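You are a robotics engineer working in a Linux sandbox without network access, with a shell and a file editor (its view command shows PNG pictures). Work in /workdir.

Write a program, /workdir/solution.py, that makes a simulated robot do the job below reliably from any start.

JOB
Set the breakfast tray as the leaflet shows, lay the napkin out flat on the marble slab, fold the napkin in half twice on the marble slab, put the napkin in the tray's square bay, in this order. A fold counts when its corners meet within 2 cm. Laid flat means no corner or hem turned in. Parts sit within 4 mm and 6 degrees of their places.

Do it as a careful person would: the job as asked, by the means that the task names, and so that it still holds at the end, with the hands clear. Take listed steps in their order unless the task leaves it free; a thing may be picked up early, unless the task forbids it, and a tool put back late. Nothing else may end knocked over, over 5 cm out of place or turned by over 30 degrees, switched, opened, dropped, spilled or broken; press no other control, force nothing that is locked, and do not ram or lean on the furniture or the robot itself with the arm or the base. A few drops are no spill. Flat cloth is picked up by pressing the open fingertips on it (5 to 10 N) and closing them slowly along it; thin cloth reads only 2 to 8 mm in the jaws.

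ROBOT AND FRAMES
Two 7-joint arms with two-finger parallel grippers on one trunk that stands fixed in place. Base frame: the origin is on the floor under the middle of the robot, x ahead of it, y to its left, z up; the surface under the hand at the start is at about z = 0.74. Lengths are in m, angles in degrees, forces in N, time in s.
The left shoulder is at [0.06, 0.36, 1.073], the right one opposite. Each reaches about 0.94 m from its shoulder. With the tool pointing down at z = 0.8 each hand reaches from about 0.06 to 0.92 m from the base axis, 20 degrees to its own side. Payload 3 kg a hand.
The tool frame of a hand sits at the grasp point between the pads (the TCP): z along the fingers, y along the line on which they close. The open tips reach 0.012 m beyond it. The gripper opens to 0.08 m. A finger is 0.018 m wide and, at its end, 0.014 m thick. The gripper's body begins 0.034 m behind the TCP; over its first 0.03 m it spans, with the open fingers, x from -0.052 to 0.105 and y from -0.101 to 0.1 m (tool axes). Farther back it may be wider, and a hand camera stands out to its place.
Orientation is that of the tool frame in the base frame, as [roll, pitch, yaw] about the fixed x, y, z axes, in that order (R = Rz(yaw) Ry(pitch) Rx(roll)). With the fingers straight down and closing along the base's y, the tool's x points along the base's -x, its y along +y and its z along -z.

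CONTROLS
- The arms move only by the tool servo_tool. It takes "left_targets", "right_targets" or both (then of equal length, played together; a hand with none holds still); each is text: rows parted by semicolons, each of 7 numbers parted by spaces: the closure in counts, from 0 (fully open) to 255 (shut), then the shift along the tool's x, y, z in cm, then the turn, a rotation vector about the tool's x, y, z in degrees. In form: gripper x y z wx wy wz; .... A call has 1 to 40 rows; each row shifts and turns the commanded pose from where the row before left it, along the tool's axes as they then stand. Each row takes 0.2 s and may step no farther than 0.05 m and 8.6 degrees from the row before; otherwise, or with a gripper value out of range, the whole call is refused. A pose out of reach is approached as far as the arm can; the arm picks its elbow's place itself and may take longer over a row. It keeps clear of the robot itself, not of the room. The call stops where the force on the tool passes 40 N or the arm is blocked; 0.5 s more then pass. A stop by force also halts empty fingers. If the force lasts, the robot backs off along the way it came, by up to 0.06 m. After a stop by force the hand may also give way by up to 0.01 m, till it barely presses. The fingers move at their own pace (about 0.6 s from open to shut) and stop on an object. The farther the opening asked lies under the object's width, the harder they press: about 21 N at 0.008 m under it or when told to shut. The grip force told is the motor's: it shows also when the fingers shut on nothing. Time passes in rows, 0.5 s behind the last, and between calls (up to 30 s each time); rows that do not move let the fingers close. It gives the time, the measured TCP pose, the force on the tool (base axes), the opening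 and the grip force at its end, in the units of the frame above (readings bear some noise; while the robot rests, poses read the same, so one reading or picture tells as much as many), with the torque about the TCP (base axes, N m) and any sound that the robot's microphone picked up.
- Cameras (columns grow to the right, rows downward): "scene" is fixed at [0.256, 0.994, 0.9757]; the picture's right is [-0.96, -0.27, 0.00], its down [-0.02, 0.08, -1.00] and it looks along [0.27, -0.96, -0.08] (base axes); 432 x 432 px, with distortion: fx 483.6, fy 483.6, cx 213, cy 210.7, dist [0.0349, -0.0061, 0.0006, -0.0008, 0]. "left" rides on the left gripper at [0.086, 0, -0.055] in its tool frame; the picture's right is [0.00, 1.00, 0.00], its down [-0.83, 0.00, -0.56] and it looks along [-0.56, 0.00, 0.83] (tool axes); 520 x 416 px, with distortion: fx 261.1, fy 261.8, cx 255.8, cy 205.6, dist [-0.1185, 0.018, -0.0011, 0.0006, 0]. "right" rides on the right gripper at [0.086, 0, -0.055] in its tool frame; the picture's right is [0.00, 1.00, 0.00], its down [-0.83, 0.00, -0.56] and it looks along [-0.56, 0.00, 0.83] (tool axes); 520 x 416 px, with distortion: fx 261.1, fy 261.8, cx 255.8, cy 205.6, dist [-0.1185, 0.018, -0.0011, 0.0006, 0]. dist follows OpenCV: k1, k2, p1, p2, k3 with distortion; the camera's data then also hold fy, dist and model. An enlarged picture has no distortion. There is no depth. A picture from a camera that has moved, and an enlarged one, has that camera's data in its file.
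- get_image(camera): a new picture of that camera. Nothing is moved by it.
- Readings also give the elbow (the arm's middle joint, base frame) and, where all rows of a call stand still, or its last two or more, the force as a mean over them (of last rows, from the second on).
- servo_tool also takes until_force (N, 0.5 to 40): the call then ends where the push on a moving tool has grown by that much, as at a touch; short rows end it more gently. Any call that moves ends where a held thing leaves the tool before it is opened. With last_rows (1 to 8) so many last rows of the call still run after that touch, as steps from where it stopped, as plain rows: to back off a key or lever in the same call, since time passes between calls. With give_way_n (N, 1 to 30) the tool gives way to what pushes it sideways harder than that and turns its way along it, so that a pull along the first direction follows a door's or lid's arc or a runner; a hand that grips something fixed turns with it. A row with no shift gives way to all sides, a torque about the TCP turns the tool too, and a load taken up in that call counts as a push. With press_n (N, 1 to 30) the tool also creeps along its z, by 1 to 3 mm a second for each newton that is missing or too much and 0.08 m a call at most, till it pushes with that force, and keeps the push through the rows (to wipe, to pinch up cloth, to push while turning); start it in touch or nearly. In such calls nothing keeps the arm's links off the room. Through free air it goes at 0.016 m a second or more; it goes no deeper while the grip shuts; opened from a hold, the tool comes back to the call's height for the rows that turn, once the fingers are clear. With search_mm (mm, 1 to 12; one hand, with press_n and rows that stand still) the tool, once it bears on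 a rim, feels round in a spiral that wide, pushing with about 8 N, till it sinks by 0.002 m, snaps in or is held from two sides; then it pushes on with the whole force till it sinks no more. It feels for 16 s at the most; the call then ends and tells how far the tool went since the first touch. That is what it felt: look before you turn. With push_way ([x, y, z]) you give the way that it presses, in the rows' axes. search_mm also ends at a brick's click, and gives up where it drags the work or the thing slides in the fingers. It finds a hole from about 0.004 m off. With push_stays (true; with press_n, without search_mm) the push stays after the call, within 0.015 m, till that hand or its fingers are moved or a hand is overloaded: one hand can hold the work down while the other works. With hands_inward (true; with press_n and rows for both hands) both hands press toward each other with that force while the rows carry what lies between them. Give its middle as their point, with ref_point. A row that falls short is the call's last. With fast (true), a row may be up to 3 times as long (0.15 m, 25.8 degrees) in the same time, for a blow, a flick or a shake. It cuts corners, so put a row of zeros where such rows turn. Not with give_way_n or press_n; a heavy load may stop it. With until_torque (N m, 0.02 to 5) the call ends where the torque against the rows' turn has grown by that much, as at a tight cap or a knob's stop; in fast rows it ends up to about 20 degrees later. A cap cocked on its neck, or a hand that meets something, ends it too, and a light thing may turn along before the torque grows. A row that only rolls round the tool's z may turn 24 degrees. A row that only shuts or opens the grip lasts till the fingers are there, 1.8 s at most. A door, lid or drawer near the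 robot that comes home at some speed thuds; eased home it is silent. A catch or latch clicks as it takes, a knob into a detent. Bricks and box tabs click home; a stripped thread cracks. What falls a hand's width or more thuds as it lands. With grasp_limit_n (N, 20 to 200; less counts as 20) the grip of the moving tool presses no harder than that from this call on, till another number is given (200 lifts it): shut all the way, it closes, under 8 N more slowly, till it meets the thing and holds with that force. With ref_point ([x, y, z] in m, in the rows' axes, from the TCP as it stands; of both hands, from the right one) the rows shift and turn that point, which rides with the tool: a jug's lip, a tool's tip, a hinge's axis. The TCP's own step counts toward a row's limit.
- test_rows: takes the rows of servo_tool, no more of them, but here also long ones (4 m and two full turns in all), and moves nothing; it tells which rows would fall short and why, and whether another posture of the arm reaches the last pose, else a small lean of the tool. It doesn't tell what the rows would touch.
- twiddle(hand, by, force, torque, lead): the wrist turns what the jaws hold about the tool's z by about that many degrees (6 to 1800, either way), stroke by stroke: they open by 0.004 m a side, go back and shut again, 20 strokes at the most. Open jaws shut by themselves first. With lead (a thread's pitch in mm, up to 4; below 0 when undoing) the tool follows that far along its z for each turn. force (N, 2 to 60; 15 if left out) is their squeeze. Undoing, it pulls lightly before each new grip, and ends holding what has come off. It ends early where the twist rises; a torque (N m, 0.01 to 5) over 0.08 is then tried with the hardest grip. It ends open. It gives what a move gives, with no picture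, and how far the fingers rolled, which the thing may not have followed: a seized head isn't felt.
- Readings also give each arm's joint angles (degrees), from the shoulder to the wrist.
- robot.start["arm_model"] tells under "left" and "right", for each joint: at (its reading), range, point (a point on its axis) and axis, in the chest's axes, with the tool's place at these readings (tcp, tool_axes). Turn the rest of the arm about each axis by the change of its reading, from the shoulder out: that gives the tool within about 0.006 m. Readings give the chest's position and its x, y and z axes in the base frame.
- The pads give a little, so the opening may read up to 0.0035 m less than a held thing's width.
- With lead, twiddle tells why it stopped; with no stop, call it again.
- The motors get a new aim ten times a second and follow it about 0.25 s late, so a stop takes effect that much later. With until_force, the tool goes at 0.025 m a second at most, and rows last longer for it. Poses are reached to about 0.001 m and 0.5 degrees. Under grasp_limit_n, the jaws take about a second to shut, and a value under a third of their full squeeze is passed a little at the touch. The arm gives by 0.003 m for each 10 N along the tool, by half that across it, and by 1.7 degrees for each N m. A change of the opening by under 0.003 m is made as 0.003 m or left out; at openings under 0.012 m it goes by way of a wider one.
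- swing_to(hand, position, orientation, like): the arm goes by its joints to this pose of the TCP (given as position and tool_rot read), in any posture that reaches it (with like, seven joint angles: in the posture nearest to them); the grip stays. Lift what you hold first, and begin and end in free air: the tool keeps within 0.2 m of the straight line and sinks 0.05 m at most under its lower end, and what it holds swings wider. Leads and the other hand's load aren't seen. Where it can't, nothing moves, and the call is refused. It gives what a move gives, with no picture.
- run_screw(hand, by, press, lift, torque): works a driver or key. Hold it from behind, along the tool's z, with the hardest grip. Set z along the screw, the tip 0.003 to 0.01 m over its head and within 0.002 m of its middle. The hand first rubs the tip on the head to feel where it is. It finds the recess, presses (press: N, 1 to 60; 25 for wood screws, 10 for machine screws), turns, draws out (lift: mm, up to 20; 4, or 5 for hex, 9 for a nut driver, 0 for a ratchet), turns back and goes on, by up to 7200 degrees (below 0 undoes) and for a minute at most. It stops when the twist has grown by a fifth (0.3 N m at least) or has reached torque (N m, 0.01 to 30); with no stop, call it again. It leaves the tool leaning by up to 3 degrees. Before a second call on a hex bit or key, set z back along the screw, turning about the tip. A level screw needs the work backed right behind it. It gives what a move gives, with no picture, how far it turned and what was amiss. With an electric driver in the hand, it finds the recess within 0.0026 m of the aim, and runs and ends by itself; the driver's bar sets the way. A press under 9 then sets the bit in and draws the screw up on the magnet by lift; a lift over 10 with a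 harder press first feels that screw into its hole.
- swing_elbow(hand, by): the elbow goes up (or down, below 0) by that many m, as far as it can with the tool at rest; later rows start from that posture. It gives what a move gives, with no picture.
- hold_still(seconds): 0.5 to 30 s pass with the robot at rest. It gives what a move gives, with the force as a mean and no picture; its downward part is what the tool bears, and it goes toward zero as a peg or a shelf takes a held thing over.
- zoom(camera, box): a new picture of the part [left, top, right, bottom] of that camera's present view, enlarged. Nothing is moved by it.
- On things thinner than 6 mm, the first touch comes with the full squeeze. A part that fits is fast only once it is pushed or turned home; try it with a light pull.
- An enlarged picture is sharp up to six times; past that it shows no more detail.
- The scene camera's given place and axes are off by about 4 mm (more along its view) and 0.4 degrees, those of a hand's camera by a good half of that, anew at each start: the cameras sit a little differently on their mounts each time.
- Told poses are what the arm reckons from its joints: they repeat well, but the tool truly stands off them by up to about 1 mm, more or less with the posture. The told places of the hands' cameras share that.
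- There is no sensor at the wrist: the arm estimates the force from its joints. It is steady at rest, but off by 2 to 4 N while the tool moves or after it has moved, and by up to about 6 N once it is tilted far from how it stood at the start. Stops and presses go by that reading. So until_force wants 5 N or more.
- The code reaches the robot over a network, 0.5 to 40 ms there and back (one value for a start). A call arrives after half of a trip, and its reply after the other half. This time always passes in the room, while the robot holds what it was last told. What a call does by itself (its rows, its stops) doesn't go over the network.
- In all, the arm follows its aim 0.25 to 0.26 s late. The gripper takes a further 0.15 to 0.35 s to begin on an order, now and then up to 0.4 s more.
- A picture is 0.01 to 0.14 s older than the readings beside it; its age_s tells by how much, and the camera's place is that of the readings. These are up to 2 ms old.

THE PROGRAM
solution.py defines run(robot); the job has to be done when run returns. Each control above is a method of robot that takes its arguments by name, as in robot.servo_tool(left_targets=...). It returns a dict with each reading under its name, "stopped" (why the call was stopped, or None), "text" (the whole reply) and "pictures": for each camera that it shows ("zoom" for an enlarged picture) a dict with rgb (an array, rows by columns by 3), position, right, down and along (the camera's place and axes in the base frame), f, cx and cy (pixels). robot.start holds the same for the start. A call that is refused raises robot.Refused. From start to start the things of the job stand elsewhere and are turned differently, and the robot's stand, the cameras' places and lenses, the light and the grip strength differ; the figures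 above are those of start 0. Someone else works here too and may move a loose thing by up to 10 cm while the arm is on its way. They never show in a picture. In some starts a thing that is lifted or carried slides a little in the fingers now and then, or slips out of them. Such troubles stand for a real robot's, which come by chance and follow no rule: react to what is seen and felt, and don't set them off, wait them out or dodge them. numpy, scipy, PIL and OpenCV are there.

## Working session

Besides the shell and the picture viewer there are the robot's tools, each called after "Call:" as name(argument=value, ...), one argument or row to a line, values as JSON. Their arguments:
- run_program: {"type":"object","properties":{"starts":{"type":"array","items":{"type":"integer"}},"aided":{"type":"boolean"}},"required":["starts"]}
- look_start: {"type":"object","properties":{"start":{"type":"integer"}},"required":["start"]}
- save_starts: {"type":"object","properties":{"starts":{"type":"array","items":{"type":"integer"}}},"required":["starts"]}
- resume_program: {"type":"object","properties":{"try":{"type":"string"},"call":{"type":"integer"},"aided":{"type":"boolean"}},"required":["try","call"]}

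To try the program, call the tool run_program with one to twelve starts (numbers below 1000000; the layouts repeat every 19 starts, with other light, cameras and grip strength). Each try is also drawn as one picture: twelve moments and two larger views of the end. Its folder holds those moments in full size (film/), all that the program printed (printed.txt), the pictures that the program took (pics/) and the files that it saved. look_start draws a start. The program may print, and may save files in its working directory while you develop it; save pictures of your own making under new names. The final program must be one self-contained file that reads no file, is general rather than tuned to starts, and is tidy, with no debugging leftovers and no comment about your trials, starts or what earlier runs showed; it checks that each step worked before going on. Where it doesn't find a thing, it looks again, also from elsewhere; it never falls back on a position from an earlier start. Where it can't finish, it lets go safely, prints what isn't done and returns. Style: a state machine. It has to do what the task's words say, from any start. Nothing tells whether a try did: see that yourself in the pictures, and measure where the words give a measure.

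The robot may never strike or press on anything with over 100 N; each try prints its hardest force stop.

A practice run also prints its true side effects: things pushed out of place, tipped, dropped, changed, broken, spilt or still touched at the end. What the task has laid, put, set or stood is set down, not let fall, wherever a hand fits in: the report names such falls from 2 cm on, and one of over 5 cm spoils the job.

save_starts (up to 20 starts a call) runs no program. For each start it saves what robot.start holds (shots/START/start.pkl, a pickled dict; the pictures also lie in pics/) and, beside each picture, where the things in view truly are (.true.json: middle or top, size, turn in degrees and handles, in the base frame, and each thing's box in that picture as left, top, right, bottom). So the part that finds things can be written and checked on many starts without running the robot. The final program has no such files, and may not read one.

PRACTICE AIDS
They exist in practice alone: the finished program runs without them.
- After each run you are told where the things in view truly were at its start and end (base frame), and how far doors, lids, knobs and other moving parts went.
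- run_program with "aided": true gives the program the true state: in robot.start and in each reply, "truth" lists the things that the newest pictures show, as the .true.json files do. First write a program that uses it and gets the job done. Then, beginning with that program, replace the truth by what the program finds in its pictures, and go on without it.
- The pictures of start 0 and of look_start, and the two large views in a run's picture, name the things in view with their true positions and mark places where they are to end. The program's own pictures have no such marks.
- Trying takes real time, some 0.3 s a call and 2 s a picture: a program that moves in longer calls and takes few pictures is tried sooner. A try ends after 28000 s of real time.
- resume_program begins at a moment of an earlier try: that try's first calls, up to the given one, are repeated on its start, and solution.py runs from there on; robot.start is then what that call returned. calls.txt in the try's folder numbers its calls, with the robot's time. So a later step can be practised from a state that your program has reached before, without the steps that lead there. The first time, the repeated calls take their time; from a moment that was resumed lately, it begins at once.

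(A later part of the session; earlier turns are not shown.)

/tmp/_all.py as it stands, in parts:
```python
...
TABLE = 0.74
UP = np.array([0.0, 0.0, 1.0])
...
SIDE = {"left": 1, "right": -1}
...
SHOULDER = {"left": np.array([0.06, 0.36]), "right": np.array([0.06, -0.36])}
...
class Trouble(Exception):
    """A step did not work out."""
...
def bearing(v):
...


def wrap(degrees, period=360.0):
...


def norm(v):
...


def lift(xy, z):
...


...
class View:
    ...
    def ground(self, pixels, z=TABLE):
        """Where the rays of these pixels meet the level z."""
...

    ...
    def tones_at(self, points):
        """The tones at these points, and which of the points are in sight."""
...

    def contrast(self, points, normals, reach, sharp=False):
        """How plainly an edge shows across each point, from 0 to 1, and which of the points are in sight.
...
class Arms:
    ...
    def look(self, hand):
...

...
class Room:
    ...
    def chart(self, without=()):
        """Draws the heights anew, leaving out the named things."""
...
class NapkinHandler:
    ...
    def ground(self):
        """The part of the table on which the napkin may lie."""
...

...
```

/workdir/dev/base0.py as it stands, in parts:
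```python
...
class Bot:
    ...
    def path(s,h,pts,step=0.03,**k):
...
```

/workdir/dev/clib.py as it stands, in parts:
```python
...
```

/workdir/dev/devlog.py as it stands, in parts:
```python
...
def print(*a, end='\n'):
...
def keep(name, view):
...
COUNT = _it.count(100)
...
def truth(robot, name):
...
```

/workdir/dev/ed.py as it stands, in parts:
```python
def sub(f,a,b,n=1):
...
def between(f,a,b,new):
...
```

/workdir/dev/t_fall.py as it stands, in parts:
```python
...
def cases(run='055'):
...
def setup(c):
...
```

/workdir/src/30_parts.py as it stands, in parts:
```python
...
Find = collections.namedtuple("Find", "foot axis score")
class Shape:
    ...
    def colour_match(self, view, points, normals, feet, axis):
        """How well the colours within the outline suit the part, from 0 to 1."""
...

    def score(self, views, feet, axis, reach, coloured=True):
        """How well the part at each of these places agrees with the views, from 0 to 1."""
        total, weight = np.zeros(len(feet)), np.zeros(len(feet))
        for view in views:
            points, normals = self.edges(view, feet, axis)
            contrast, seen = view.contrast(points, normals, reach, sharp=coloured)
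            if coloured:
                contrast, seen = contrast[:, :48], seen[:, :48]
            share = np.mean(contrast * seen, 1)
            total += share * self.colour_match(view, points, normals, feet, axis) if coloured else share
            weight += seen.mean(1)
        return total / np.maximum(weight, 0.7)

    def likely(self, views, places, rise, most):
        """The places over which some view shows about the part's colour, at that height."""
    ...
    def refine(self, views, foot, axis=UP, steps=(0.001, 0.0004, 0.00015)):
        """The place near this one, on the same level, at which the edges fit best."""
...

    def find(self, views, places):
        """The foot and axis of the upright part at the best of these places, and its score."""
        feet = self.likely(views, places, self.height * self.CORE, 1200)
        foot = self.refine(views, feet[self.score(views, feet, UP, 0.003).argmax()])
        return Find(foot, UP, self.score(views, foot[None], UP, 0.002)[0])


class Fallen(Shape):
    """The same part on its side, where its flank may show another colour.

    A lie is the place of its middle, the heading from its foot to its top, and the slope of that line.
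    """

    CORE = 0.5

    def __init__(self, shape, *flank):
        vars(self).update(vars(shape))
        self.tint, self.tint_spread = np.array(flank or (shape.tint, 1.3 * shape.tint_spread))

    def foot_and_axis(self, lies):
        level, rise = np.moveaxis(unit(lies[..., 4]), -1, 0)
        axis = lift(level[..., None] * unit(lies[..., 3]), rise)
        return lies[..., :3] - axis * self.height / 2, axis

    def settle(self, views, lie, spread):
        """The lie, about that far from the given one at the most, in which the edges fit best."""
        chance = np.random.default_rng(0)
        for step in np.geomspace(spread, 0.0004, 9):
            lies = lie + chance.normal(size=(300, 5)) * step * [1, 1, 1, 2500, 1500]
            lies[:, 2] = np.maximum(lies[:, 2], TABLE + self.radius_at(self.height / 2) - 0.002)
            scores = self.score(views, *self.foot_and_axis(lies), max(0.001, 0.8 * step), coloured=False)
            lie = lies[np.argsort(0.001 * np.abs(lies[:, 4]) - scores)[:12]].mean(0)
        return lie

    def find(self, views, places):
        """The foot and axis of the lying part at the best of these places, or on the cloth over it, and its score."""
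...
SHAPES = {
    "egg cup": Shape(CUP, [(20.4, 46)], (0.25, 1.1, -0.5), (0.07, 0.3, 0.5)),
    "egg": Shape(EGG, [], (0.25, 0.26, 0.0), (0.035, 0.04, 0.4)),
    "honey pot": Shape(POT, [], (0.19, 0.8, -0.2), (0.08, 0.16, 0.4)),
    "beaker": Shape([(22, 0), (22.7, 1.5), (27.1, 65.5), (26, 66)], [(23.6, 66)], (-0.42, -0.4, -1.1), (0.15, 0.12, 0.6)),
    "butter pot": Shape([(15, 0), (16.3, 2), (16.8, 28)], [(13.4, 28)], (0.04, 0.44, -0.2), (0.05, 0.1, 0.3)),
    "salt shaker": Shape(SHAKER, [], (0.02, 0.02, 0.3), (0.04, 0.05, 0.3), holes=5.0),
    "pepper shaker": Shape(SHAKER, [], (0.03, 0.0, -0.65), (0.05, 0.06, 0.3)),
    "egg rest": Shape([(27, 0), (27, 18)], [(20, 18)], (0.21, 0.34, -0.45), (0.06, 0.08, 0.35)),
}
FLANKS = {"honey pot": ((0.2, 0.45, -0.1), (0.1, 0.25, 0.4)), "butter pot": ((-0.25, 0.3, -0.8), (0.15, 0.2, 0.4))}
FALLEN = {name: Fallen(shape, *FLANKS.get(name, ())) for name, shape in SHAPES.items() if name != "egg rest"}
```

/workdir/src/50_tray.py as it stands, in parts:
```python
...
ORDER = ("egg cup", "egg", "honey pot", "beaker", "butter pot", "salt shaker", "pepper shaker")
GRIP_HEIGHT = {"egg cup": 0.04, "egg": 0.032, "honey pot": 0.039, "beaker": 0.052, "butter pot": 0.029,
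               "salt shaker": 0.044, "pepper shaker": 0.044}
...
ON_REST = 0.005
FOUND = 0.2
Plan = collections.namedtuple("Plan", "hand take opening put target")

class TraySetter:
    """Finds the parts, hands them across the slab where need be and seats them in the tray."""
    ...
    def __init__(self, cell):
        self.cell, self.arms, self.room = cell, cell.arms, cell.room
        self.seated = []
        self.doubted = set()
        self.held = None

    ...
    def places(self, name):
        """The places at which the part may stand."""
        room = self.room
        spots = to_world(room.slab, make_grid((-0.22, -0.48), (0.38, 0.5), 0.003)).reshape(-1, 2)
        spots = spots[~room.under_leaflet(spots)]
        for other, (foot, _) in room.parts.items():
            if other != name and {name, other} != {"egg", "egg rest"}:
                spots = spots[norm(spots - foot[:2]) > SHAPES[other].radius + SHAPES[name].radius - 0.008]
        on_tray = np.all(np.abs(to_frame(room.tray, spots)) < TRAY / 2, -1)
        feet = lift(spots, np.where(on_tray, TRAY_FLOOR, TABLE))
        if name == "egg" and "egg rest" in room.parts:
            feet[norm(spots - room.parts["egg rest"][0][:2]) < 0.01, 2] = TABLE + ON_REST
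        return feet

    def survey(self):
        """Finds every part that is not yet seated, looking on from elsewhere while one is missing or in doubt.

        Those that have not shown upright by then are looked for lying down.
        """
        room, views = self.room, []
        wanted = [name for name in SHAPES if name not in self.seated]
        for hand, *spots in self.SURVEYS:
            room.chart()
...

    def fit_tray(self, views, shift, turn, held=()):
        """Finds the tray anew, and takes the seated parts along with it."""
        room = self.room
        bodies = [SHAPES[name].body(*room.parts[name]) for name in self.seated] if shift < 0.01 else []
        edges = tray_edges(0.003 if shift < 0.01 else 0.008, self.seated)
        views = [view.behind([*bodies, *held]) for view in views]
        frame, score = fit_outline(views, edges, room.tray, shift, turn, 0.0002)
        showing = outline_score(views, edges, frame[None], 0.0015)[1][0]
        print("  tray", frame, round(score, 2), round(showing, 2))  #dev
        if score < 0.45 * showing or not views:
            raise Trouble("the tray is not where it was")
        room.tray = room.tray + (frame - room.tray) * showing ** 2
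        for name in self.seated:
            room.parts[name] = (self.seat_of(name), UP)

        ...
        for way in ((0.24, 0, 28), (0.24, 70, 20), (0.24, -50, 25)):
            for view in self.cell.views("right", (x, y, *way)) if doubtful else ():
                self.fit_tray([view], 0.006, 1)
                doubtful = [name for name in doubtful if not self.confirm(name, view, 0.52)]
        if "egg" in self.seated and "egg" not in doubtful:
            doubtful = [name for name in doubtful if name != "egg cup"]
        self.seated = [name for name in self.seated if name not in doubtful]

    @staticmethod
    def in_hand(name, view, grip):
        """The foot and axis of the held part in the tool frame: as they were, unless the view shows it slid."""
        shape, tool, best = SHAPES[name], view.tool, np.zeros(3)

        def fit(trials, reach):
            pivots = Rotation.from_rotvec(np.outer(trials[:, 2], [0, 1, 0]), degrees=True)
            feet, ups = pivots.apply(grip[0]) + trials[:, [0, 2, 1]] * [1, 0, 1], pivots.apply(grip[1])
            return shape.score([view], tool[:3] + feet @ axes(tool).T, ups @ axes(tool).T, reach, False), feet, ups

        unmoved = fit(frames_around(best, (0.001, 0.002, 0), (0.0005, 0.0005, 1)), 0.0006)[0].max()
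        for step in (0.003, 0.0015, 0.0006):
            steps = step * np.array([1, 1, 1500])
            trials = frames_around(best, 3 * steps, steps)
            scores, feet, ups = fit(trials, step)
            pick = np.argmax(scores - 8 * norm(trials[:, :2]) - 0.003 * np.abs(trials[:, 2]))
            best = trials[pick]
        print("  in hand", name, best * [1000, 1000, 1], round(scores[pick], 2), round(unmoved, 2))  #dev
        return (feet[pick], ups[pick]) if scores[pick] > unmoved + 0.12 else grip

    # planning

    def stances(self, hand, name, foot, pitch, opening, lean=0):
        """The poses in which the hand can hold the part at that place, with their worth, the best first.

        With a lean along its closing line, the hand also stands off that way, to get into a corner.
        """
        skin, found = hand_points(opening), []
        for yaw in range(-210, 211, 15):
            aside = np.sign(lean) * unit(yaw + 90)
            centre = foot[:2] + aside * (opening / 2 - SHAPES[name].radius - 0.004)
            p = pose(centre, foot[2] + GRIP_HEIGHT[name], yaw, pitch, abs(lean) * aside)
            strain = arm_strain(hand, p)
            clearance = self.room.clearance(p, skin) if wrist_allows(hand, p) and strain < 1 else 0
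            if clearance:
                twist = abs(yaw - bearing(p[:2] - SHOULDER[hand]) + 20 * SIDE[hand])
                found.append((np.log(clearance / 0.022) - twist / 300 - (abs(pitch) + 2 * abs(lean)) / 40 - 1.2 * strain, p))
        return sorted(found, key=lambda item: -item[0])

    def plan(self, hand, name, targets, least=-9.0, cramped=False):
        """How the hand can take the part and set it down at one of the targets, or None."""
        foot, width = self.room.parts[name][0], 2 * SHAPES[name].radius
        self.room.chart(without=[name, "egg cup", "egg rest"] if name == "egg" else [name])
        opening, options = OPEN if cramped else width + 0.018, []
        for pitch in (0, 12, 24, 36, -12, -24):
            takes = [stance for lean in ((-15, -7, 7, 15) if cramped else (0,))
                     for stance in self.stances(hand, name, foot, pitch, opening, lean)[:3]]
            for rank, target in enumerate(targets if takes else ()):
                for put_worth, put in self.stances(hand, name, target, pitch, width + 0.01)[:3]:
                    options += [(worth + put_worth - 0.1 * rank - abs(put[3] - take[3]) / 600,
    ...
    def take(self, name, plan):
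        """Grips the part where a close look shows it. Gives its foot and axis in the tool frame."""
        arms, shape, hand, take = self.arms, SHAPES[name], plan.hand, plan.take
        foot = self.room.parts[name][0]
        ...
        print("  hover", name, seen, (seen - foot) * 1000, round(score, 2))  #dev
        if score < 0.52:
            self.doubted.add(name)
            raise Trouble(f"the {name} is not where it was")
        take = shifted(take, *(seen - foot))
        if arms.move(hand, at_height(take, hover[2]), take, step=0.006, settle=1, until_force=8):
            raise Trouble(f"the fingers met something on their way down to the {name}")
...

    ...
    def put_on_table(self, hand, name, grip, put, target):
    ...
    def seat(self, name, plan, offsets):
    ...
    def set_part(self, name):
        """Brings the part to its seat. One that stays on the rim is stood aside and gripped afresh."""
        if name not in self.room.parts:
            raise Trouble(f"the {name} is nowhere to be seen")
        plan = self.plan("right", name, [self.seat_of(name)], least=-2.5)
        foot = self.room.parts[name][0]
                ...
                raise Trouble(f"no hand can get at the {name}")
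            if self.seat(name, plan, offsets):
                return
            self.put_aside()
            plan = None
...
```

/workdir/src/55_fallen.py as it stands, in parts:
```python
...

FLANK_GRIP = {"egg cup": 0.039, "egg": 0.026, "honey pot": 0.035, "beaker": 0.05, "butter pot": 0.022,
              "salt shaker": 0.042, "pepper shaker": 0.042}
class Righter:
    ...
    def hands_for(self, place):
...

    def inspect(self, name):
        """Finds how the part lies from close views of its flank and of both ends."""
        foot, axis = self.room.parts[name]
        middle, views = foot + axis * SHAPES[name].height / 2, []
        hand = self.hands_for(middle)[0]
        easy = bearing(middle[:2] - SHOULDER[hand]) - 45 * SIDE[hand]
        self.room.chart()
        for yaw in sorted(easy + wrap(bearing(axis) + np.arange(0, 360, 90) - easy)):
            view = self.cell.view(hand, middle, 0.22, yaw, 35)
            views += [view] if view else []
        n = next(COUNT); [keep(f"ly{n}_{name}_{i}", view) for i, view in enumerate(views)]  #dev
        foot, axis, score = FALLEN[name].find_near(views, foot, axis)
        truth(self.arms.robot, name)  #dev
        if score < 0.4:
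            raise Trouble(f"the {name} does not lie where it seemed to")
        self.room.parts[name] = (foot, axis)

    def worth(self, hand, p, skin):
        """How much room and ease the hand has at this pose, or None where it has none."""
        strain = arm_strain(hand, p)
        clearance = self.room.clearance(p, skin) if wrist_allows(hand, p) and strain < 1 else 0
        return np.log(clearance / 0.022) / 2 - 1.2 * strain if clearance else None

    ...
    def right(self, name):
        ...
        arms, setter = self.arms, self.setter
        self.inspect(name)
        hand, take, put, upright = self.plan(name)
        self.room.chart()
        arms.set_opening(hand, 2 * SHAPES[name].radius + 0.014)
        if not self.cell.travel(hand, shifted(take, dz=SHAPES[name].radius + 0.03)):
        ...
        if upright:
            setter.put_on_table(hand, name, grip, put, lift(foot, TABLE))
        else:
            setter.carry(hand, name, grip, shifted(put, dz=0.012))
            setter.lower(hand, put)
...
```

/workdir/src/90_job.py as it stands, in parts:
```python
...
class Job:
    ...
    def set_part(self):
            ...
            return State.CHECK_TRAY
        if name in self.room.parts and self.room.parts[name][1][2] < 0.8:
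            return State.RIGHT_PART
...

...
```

```bash
cd /workdir && cat dev/ed.py && python3 - <<'EOF'
import sys; sys.path.insert(0,'dev')
from ed import *
f='30_parts.py'
sub(f,'''    def score(self, views, feet, axis, reach, coloured=True):''','''    def score(self, views, feet, axis, reach, coloured=True, sharp=False):''')
sub(f,'view.contrast(points, normals, reach, sharp=coloured)','view.contrast(points, normals, reach, sharp)')
sub(f,'''        foot = self.refine(views, feet[self.score(views, feet, UP, 0.003).argmax()])
        return Find(foot, UP, self.score(views, foot[None], UP, 0.002)[0])
''','''        foot = self.refine(views, feet[self.score(views, feet, UP, 0.003, sharp=True).argmax()])
        return Find(foot, UP, self.score(views, foot[None], UP, 0.002, sharp=True)[0])

    def rated(self, views, foot, axis):
        """The part at this one place, with a score that does not mind a patterned ground."""
        return Find(foot, axis, self.score(views, foot[None], axis, 0.002)[0])
''')
sub(f,'''        self.tint, self.tint_spread = np.array(flank or (shape.tint, 1.3 * shape.tint_spread))
''','''        self.tint, self.tint_spread = np.array(flank or (shape.tint, 1.3 * shape.tint_spread))
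        self.top_tint = shape.tint[:2] if flank else None
''')
between(f,'''    def find(self, views, places):
        """The foot and axis of the lying''','''CUP = [''','''    def find(self, views, places):
        """The foot and axis of the lying part at the best of these places, or on the cloth over it, and its score."""
        places = np.concatenate([places[::3], places[::6] + 0.016 * UP])
        middles = self.likely(views, places, self.radius, 5000) + UP * self.radius
        lies = np.array([[*middle, heading, 0] for middle in middles for heading in range(0, 180, 30)])
        scores, finds = self.score(views, *self.foot_and_axis(lies), 0.0035), []
        while len(finds) < 4 and scores.max() > 0:
            lie = lies[scores.argmax()]
            scores[norm(lies[:, :2] - lie[:2]) < 0.04] = 0
            finds.append(self.rated(views, *self.foot_and_axis(self.settle(views, lie, 0.004))))
        return max(finds, key=lambda find: find.score, default=Find(places[0], UP, 0.0))

    def top_misfit(self, views, foot, axis):
        """How far the colour of the end face is from that of the part's top, where the top has a colour of its own."""
        top = foot + axis * self.height
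        facing = max(views, key=lambda view: (view.position - top) @ axis)
        if self.top_tint is None or (facing.position - top) @ axis < 0.04:
            return 0.0
        return abs(facing.tones_at(top[None])[0][0, 0] - self.top_tint[0]) - 0.12

    def right_way_round(self, views, foot, axis):
        """The foot and axis of the part that lies about so, or end for end, as close views show it."""
        finds = []
        for way in (axis, -axis):
            lie = np.array([*(foot + axis * self.height / 2), bearing(way), np.degrees(np.arcsin(way[2]))])
            place = self.foot_and_axis(self.settle(views, lie, 0.005))
            edges = self.score(views, place[0][None], place[1], 0.0012, coloured=False)[0]
            finds.append(Find(*place, edges - 0.4 * self.top_misfit(views, *place)))
        print("  lying", *[(f.foot, f.axis, round(f.score, 3)) for f in finds])  #dev
        return max(finds, key=lambda find: find.score)[:2]


''')
sub(f,'''(0.03, 0.0, -0.65), (0.05, 0.06, 0.3))''','''(0.07, 0.04, -0.65), (0.06, 0.07, 0.3))''')
sub(f,'''FLANKS = {"honey pot": ((0.2, 0.45, -0.1), (0.1, 0.25, 0.4)), "butter pot": ((-0.25, 0.3, -0.8), (0.15, 0.2, 0.4))}''',
'''FLANKS = {"honey pot": ((0.22, 0.5, -0.35), (0.07, 0.15, 0.4)), "butter pot": ((-0.2, 0.31, -0.3), (0.1, 0.12, 0.4))}''')
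f='50_tray.py'
sub(f,'FOUND = 0.2\n','FOUND, SURE = 0.2, 0.33\n')
sub(f,'''        self.doubted = set()
''','''        self.doubted, self.not_at = set(), collections.defaultdict(list)
''')
sub(f,'''        on_tray = np.all(''','''        for spot in self.not_at[name]:
            spots = spots[norm(spots - spot[:2]) > 0.03]
        on_tray = np.all(''')
between(f,'''    def survey(self):''','''    def fit_tray(''','''    @staticmethod
    def best_guess(name, views, places):
        """The part at the best of these places, standing or lying, whichever the views bear out more."""
        standing = SHAPES[name].rated(views, *SHAPES[name].find(views, places)[:2])
        lying = FALLEN[name].find(views, places)
        print("  fallen", name, *[(f.foot, f.axis, round(f.score, 2)) for f in (standing, lying)])  #dev
        return max(standing, lying, key=lambda find: find.score)

    def survey(self):
        """Finds every part that is not yet seated, looking on from elsewhere while one is missing or in doubt.

        Those that have not plainly shown upright by then may have fallen over, and want a closer look.
        """
        room, views = self.room, []
        wanted = [name for name in SHAPES if name not in self.seated]
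        for hand, *spots in self.SURVEYS:
            room.chart()
            views += self.cell.views(hand, *spots)
            for name in wanted:
                room.parts.pop(name, None)
            found = {name: SHAPES[name].find(views, self.places(name)) for name in wanted}
            doubtful = set(wanted) & set(ORDER)
            while found:
                name = max(found, key=lambda n: found[n].score)
                foot, _, score = found.pop(name)
                print("  survey", name, foot, round(score, 2))  #dev
                if score > (SURE if name in self.doubted else FOUND):
                    doubtful.discard(name)
                if score > (0.13 if name == "egg rest" else FOUND):
                    room.parts[name] = (foot, UP)
                    found.update({other: SHAPES[other].find(views, self.places(other)) for other in found
                                  if norm(found[other].foot - foot) < SHAPES[other].radius + SHAPES[name].radius})
            if not doubtful:
                break
        self.doubted = doubtful
        if doubtful: n = next(COUNT); [keep(f"sv{n}_{i}", view) for i, view in enumerate(views)]; print("  sv", n)  #dev
        for name in sorted(doubtful):
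            foot, axis, score = self.best_guess(name, views, self.places(name))
            if score > 0.3:
                room.parts[name] = (foot, axis)

''')
sub(f,'''        if score < 0.52:
            self.doubted.add(name)
''','''        if score < 0.52:
''')
sub(f,'''        if name not in self.room.parts:
            raise Trouble(f"the {name} is nowhere to be seen")
        plan =''','''        self.doubted.add(name)
        if name not in self.room.parts:
            raise Trouble(f"the {name} is nowhere to be seen")
        plan =''')
sub(f,'''            if self.seat(name, plan, offsets):
                return
''','''            if self.seat(name, plan, offsets):
                return self.doubted.discard(name)
''')
f='55_fallen.py'
sub(f,'"egg": 0.026','"egg": 0.032')
between(f,'''    def inspect(self, name):''','''    def worth(''','''    def inspect(self, name):
        """Finds from close views of all its sides whether the part stands, or how it lies."""
        setter = self.setter
        foot, axis = self.room.parts[name]
        middle, views = foot + axis * SHAPES[name].height / 2, []
        hand = self.hands_for(middle)[0]
        easy = bearing(middle[:2] - SHOULDER[hand]) - 45 * SIDE[hand]
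        self.room.chart()
        for yaw in sorted(easy + wrap(bearing(axis) + np.arange(0, 360, 90) - easy)):
            view = self.cell.view(hand, middle, 0.22, yaw, 35)
            views += [view] if view else []
        n = next(COUNT); [keep(f"ly{n}_{name}_{i}", view) for i, view in enumerate(views)]  #dev
        places = setter.places(name)
        places = places[np.argsort(norm(places[:, :2] - middle[:2]))[:600]]
        foot, axis, score = setter.best_guess(name, views, places)
        truth(self.arms.robot, name)  #dev
        if score < 0.42:
            setter.not_at[name].append(middle)
            raise Trouble(f"the {name} is not where it seemed to be")
        self.room.parts[name] = (foot, axis) if axis[2] > 0.8 else FALLEN[name].right_way_round(views, foot, axis)

''')
sub(f,'''        self.inspect(name)
        hand, take''','''        self.inspect(name)
        if self.room.parts[name][1][2] > 0.8:
            return setter.doubted.discard(name)
        hand, take''')
sub(f,'''            setter.put_on_table(hand, name, grip, put, lift(foot, TABLE))
''','''            setter.put_on_table(hand, name, grip, put, lift(foot, TABLE))
            setter.doubted.discard(name)
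''')
f='90_job.py'
sub(f,'''        if name in self.room.parts and self.room.parts[name][1][2] < 0.8:''','''        if name in self.room.parts and name in self.setter.doubted:''')
EOF
sed -i 's/if l.startswith(.  fallen.): first=l.split()\[1\]; break/if l.startswith("  fallen") or l.startswith("  sv "): first=l.split()[1]; break/' dev/t_fall.py
cat > dev/t_fall2.py <<'EOF'
import sys; sys.path.insert(0,'/workdir/dev')
from t_fall import *
G['print']=lambda *a:OUT.append(a)
OUT=[]
def one(c):
    d,k,n,t=c[:4]; views,places=setup(c); T=np.array(t['centre']); t0=time.time(); OUT.clear()
    f=TraySetter.best_guess(n,views,places); dt=time.time()-t0
    s='%s %-14s err %4.0f z %.1f  stand %.2f lie %.2f %.1fs'%(d[-3:],n,norm(f.foot+f.axis*SHAPES[n].height/2-T)*1000,f.axis[2],OUT[0][2][2],OUT[0][3][2],dt)
    ks=sorted({os.path.basename(f).split('_')[0] for f in glob.glob(f'{d}/ly*_{n}_*.pkl')})
    for k in ks[:2]:
        vs=[V(d,os.path.basename(f)[:-4]) for f in sorted(glob.glob(f'{d}/{k}_{n}_*.pkl'))]; OUT.clear()
        mid=np.mean([v.ground([v.middle])[0] for v in vs],0)
        f=TraySetter.best_guess(n,vs,places[np.argsort(norm(places[:,:2]-mid))[:600]])
        if f.axis[2]<.8: FALLEN[n].right_way_round(vs,*f[:2])
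        s+=' || %s at %.0f stand %.2f lie %.2f'%(k,norm(mid-T[:2])*1000,OUT[0][2][2],OUT[0][3][2])+(' way %.3f %.3f %s'%(OUT[1][1][2],OUT[1][2][2],np.round(max(OUT[1][1:],key=lambda x:x[2])[1][:2],1)) if len(OUT)>1 else '')
    return s
if __name__=='__main__':
    with Pool(2) as p:
        for r in p.map(one,sorted(cases(),key=lambda c:c[2])): print(r)
EOF
OMP_NUM_THREADS=1 python3 dev/t_fall2.py
```

```text
def sub(f,a,b,n=1):
    f='/workdir/src/'+f
    s=open(f).read(); assert a in s,(f,a); open(f,'w').write(s.replace(a,b,n))
def between(f,a,b,new):
    f='/workdir/src/'+f
    s=open(f).read(); i=s.index(a); j=s.index(b,i) if b else len(s); open(f,'w').write(s[:i]+new+s[j:])
190 beaker         err    1 z 0.1  stand 0.22 lie 0.70 6.5s || ly123 at 2 stand 0.09 lie 0.77 way 0.750 0.673 [-0.1  1. ]
195 beaker         err    3 z -0.1  stand 0.37 lie 0.68 6.4s
197 beaker         err    4 z -0.2  stand 0.23 lie 0.69 6.6s || ly123 at 2 stand 0.20 lie 0.66 way 0.649 0.723 [-0.7 -0.7]
199 beaker         err    1 z 0.1  stand 0.28 lie 0.68 6.5s
201 beaker         err    5 z -0.2  stand 0.20 lie 0.61 6.5s || ly111 at 2 stand 0.18 lie 0.66 way 0.612 0.723 [-0.9 -0.4]
191 butter pot     err    2 z 0.0  stand 0.14 lie 0.79 6.4s || ly120 at 1 stand 0.14 lie 0.81 way 0.790 0.789 [-1.   0.2]
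190 egg            err    3 z 0.1  stand 0.43 lie 0.77 5.5s || ly114 at 3 stand 0.34 lie 0.81 way 0.754 0.783 [ 0.6 -0.8] || ly116 at 68 stand 0.33 lie 0.82 way 0.775 0.794 [-0.8 -0.5]
195 egg            err    2 z 0.1  stand 0.44 lie 0.75 5.2s || ly110 at 1 stand 0.39 lie 0.79 way 0.749 0.771 [ 0.3 -0.9] || ly112 at 110 stand 0.42 lie 0.71 way 0.682 0.704 [-1.  -0.3]
196 egg            err    1 z -0.0  stand 0.19 lie 0.60 5.2s || ly111 at 1 stand 0.46 lie 0.58 way 0.708 0.735 [-0.9  0.3] || ly113 at 17 stand 0.45 lie 0.60 way 0.702 0.731 [-0.9 -0.3]
197 egg            err    2 z 0.1  stand 0.40 lie 0.75 5.3s || ly111 at 0 stand 0.36 lie 0.79 way 0.733 0.761 [ 0.7 -0.7] || ly113 at 326 stand 0.46 lie 0.73 way 0.672 0.693 [-0.9 -0.4]
198 egg            err  458 z -0.0  stand 0.30 lie 0.43 5.2s || ly115 at 484 stand 0.15 lie 0.41 way 0.417 0.381 [-0.  1.] || ly121 at 483 stand 0.21 lie 0.33 way 0.411 0.408 [-0.2  1. ]
199 egg            err    1 z -0.0  stand 0.42 lie 0.78 5.2s || ly111 at 3 stand 0.33 lie 0.82 way 0.777 0.752 [-0.6  0.8] || ly113 at 168 stand 0.44 lie 0.74 way 0.675 0.709 [-1.  -0.2]
191 honey pot      err    1 z 0.0  stand 0.25 lie 0.77 5.0s || ly111 at 3 stand 0.37 lie 0.74 way 0.826 0.779 [0.5 0.8] || ly113 at 44 stand 0.24 lie 0.77 way 0.790 0.833 [-1.   0.1]
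193 honey pot      err    2 z 0.1  stand 0.37 lie 0.68 4.8s || ly111 at 2 stand 0.21 lie 0.62 way 0.832 0.788 [0.2 1. ]
200 honey pot      err    1 z 0.0  stand 0.24 lie 0.76 4.9s || ly114 at 1 stand 0.20 lie 0.72 way 0.780 0.797 [ 0.5 -0.8]
190 pepper shaker  err    3 z 0.0  stand 0.47 lie 0.71 5.0s || ly130 at 1 stand 0.43 lie 0.70 way 0.718 0.752 [ 0.1 -1. ]
196 pepper shaker  err    1 z -0.0  stand 0.34 lie 0.65 5.0s
197 pepper shaker  err    1 z 0.0  stand 0.41 lie 0.70 5.1s || ly133 at 1 stand 0.38 lie 0.71 way 0.687 0.660 [-0.8  0.6]
198 pepper shaker  err    1 z -0.0  stand 0.46 lie 0.72 4.5s
192 salt shaker    err  378 z 0.0  stand 0.39 lie 0.55 4.6s || ly118 at 373 stand 0.26 lie 0.50 way 0.523 0.531 [-1.  0.] || ly120 at 1 stand 0.26 lie 0.55 way 0.518 0.548 [ 0.6 -0.8]
199 salt shaker    err    3 z -0.0  stand 0.22 lie 0.70 4.7s
```

```bash
cd /workdir && cat > dev/t_fall3.py <<'EOF'
import sys; sys.path.insert(0,'/workdir/dev')
from t_fall import *
G['print']=lambda *a:0
for s,k,n,foot,axis in [(191,'ly120','butter pot',[0.5443, -0.0455,  0.758 ],[-0.9885,  0.1477,  0.033 ]),(191,'ly111','honey pot',[0.4475, 0.0992, 0.7612],[0.5491, 0.8358, 0.0004]),(191,'ly113','honey pot',[0.4936, 0.0665, 0.7616],[-0.9958,  0.0913, -0.0078]),(193,'ly111','honey pot',[0.5896, 0.1496, 0.7612],[0.23  , 0.9732, 0.0076]),(200,'ly114','honey pot',[0.4521, 0.137 , 0.7613],[ 0.538 , -0.8429,  0.0068])]:
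    d=f'/workdir/runs/055_start{s}'; vs=[V(d,os.path.basename(f)[:-4]) for f in sorted(glob.glob(f'{d}/{k}_{n}_*.pkl'))]
    foot,axis=np.array(foot),np.array(axis); out=[]
    for end,way in ((foot+axis*SHAPES[n].height,axis),(foot,-axis)):
        v=max(vs,key=lambda v:(v.position-end)@way); out+=[round((v.position-end)@way,2),v.tones_at(end[None])[0][0]]
    print(s,n,*out)
EOF
python3 dev/t_fall3.py
```

```text
191 butter pot 0.12 [0.1359 0.5277 4.4947] 0.1 [0.0421 0.2115 3.6732]
191 honey pot 0.1 [0.2877 0.9269 3.9447] 0.1 [0.3867 0.5697 4.4654]
191 honey pot 0.1 [0.2121 0.7491 4.4266] 0.11 [0.3064 0.3607 4.2954]
193 honey pot 0.1 [0.2021 0.8356 3.8448] 0.1 [0.2745 0.3119 3.7694]
200 honey pot 0.1 [0.2885 0.8986 3.8321] 0.1 [0.3126 0.4322 4.0558]
```

```bash
cd /workdir && python3 - <<'EOF'
import sys; sys.path.insert(0,'dev')
from ed import *
f='30_parts.py'
between(f,'''    def rated(self''','''class Fallen''','''    def rated(self, views, foot, axis):
        """The part at this one place, with a score that does not mind a patterned ground but wants a closed outline."""
        total, weight = 0.0, 0.0
        for view in views:
            points, normals = self.edges(view, foot[None], axis)
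            contrast, seen = (values[0, :48] for values in view.contrast(points, normals, 0.002))
            if seen.mean() > 0.6:
                weakest = ndimage.uniform_filter1d(np.where(seen, contrast, 0.6), 9, mode="wrap").min()
                total += (contrast[seen].mean() + weakest) / 2 * self.colour_match(view, points, normals, foot[None], axis)[0]
                weight += 1
        return Find(foot, axis, total / max(weight, 2))


''')
sub(f,'self.top_tint = shape.tint[:2] if flank else None','self.top_yellow = shape.tint[1] if flank else None')
between(f,'''    def top_misfit(''','''    def right_way_round''','''    def top_sign(self, views, foot, axis):
        """Above zero where the end face is as yellow as this part's top, below zero where it is as dull as its foot."""
        top = foot + axis * self.height
        facing = max(views, key=lambda view: (view.position - top) @ axis)
        if self.top_yellow is None or (facing.position - top) @ axis < 0.04:
            return 0.0
        return facing.tones_at(top[None])[0][0, 1] - self.top_yellow + 0.13

''')
sub(f,'edges - 0.4 * self.top_misfit(views, *place)','edges + 0.3 * self.top_sign(views, *place)')
EOF
OMP_NUM_THREADS=1 python3 dev/t_fall2.py | cut -c1-190
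```

```text
190 beaker         err    1 z 0.1  stand 0.16 lie 0.68 6.1s || ly123 at 2 stand 0.07 lie 0.75 way 0.750 0.673 [-0.1  1. ]
195 beaker         err    3 z -0.1  stand 0.24 lie 0.59 6.0s
197 beaker         err    4 z -0.2  stand 0.17 lie 0.62 6.0s || ly123 at 2 stand 0.15 lie 0.56 way 0.649 0.723 [-0.7 -0.7]
199 beaker         err    1 z 0.1  stand 0.18 lie 0.65 6.2s
201 beaker         err    5 z -0.2  stand 0.17 lie 0.57 6.2s || ly111 at 2 stand 0.13 lie 0.52 way 0.612 0.723 [-0.9 -0.4]
191 butter pot     err    2 z 0.0  stand 0.11 lie 0.75 5.8s || ly120 at 1 stand 0.12 lie 0.77 way 0.845 0.712 [-1.   0.2]
190 egg            err    3 z 0.1  stand 0.38 lie 0.74 4.8s || ly114 at 3 stand 0.25 lie 0.80 way 0.754 0.783 [ 0.6 -0.8] || ly116 at 68 stand 0.31 lie 0.80 way 0.775 0.794 [-0.8 -0.5]
195 egg            err    2 z 0.1  stand 0.35 lie 0.72 4.7s || ly110 at 1 stand 0.31 lie 0.77 way 0.749 0.771 [ 0.3 -0.9] || ly112 at 110 stand 0.34 lie 0.67 way 0.682 0.704 [-1.  -0.3]
196 egg            err    1 z -0.0  stand 0.08 lie 0.55 4.8s || ly111 at 1 stand 0.34 lie 0.55 way 0.708 0.735 [-0.9  0.3] || ly113 at 17 stand 0.34 lie 0.57 way 0.702 0.731 [-0.9 -0.3]
197 egg            err    2 z 0.1  stand 0.31 lie 0.73 4.5s || ly111 at 0 stand 0.32 lie 0.77 way 0.733 0.761 [ 0.7 -0.7] || ly113 at 326 stand 0.38 lie 0.70 way 0.672 0.693 [-0.9 -0.4]
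198 egg            err  494 z -0.0  stand 0.14 lie 0.29 5.1s || ly115 at 484 stand 0.11 lie 0.31 way 0.417 0.381 [-0.  1.] || ly121 at 483 stand 0.16 lie 0.26 way 0.411 0.408 [-0.2  1. ]
199 egg            err    1 z -0.0  stand 0.31 lie 0.76 5.1s || ly111 at 3 stand 0.28 lie 0.80 way 0.777 0.752 [-0.6  0.8] || ly113 at 168 stand 0.33 lie 0.70 way 0.675 0.709 [-1.  -0.2]
191 honey pot      err    1 z 0.0  stand 0.13 lie 0.72 5.2s || ly111 at 3 stand 0.28 lie 0.71 way 0.894 0.780 [0.5 0.8] || ly113 at 44 stand 0.17 lie 0.74 way 0.696 0.817 [-1.   0.1]
193 honey pot      err    2 z 0.1  stand 0.30 lie 0.60 4.6s || ly111 at 2 stand 0.16 lie 0.56 way 0.839 0.661 [0.2 1. ]
200 honey pot      err    1 z 0.0  stand 0.22 lie 0.70 4.4s || ly114 at 1 stand 0.15 lie 0.66 way 0.712 0.857 [ 0.5 -0.8]
190 pepper shaker  err    3 z 0.0  stand 0.37 lie 0.65 4.7s || ly130 at 1 stand 0.34 lie 0.62 way 0.718 0.752 [ 0.1 -1. ]
196 pepper shaker  err    1 z -0.0  stand 0.31 lie 0.59 4.9s
197 pepper shaker  err    1 z 0.0  stand 0.29 lie 0.63 4.8s || ly133 at 1 stand 0.28 lie 0.64 way 0.687 0.660 [-0.8  0.6]
198 pepper shaker  err    1 z -0.0  stand 0.35 lie 0.67 4.6s
192 salt shaker    err    4 z 0.0  stand 0.31 lie 0.45 5.0s || ly118 at 373 stand 0.19 lie 0.36 way 0.523 0.531 [-1.  0.] || ly120 at 1 stand 0.20 lie 0.43 way 0.518 0.548 [ 0.6 -0.8]
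199 salt shaker    err    3 z -0.0  stand 0.15 lie 0.66 4.4s
```

```bash
cd /workdir && python3 - <<'EOF'
import sys; sys.path.insert(0,'dev')
from ed import *
f='30_parts.py'
sub(f,'self.radius, 5000) + UP','self.radius, 14000) + UP')
sub(f,'''        scores, finds = self.score(views, *self.foot_and_axis(lies), 0.0035), []
''','''        scores = np.concatenate([self.score(views, *self.foot_and_axis(some), 0.0035) for some in np.array_split(lies, 8)])
        finds = []
''')
sub(f,'len(finds) < 4','len(finds) < 6')
sub('50_tray.py','''            if score > 0.3:
                room.parts''','''            if score > 0.25:
                room.parts''')
sub('55_fallen.py','if score < 0.42:','if score < 0.38:')
EOF
sed -i 's/sorted(cases(),key=lambda c:c\[2\])/sorted([c for c in cases() if len(sys.argv)<2 or c[2] in sys.argv[1:]],key=lambda c:c[2])/' dev/t_fall2.py; OMP_NUM_THREADS=1 python3 dev/t_fall2.py egg "salt shaker" | cut -c1-100
```

```text
190 egg            err    3 z 0.1  stand 0.38 lie 0.74 9.9s || ly114 at 3 stand 0.25 lie 0.80 way 0.
195 egg            err    2 z 0.1  stand 0.35 lie 0.72 10.1s || ly110 at 1 stand 0.31 lie 0.77 way 0
196 egg            err    1 z -0.0  stand 0.08 lie 0.55 10.2s || ly111 at 1 stand 0.34 lie 0.55 way 
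197 egg            err    2 z 0.1  stand 0.31 lie 0.73 10.1s || ly111 at 0 stand 0.32 lie 0.77 way 0
198 egg            err   18 z 0.0  stand 0.14 lie 0.36 10.3s || ly115 at 484 stand 0.11 lie 0.31 way
199 egg            err    1 z -0.0  stand 0.31 lie 0.76 10.1s || ly111 at 3 stand 0.28 lie 0.80 way 
192 salt shaker    err    4 z 0.0  stand 0.31 lie 0.45 10.0s || ly118 at 373 stand 0.19 lie 0.36 way
199 salt shaker    err    3 z -0.0  stand 0.15 lie 0.66 10.0s
```

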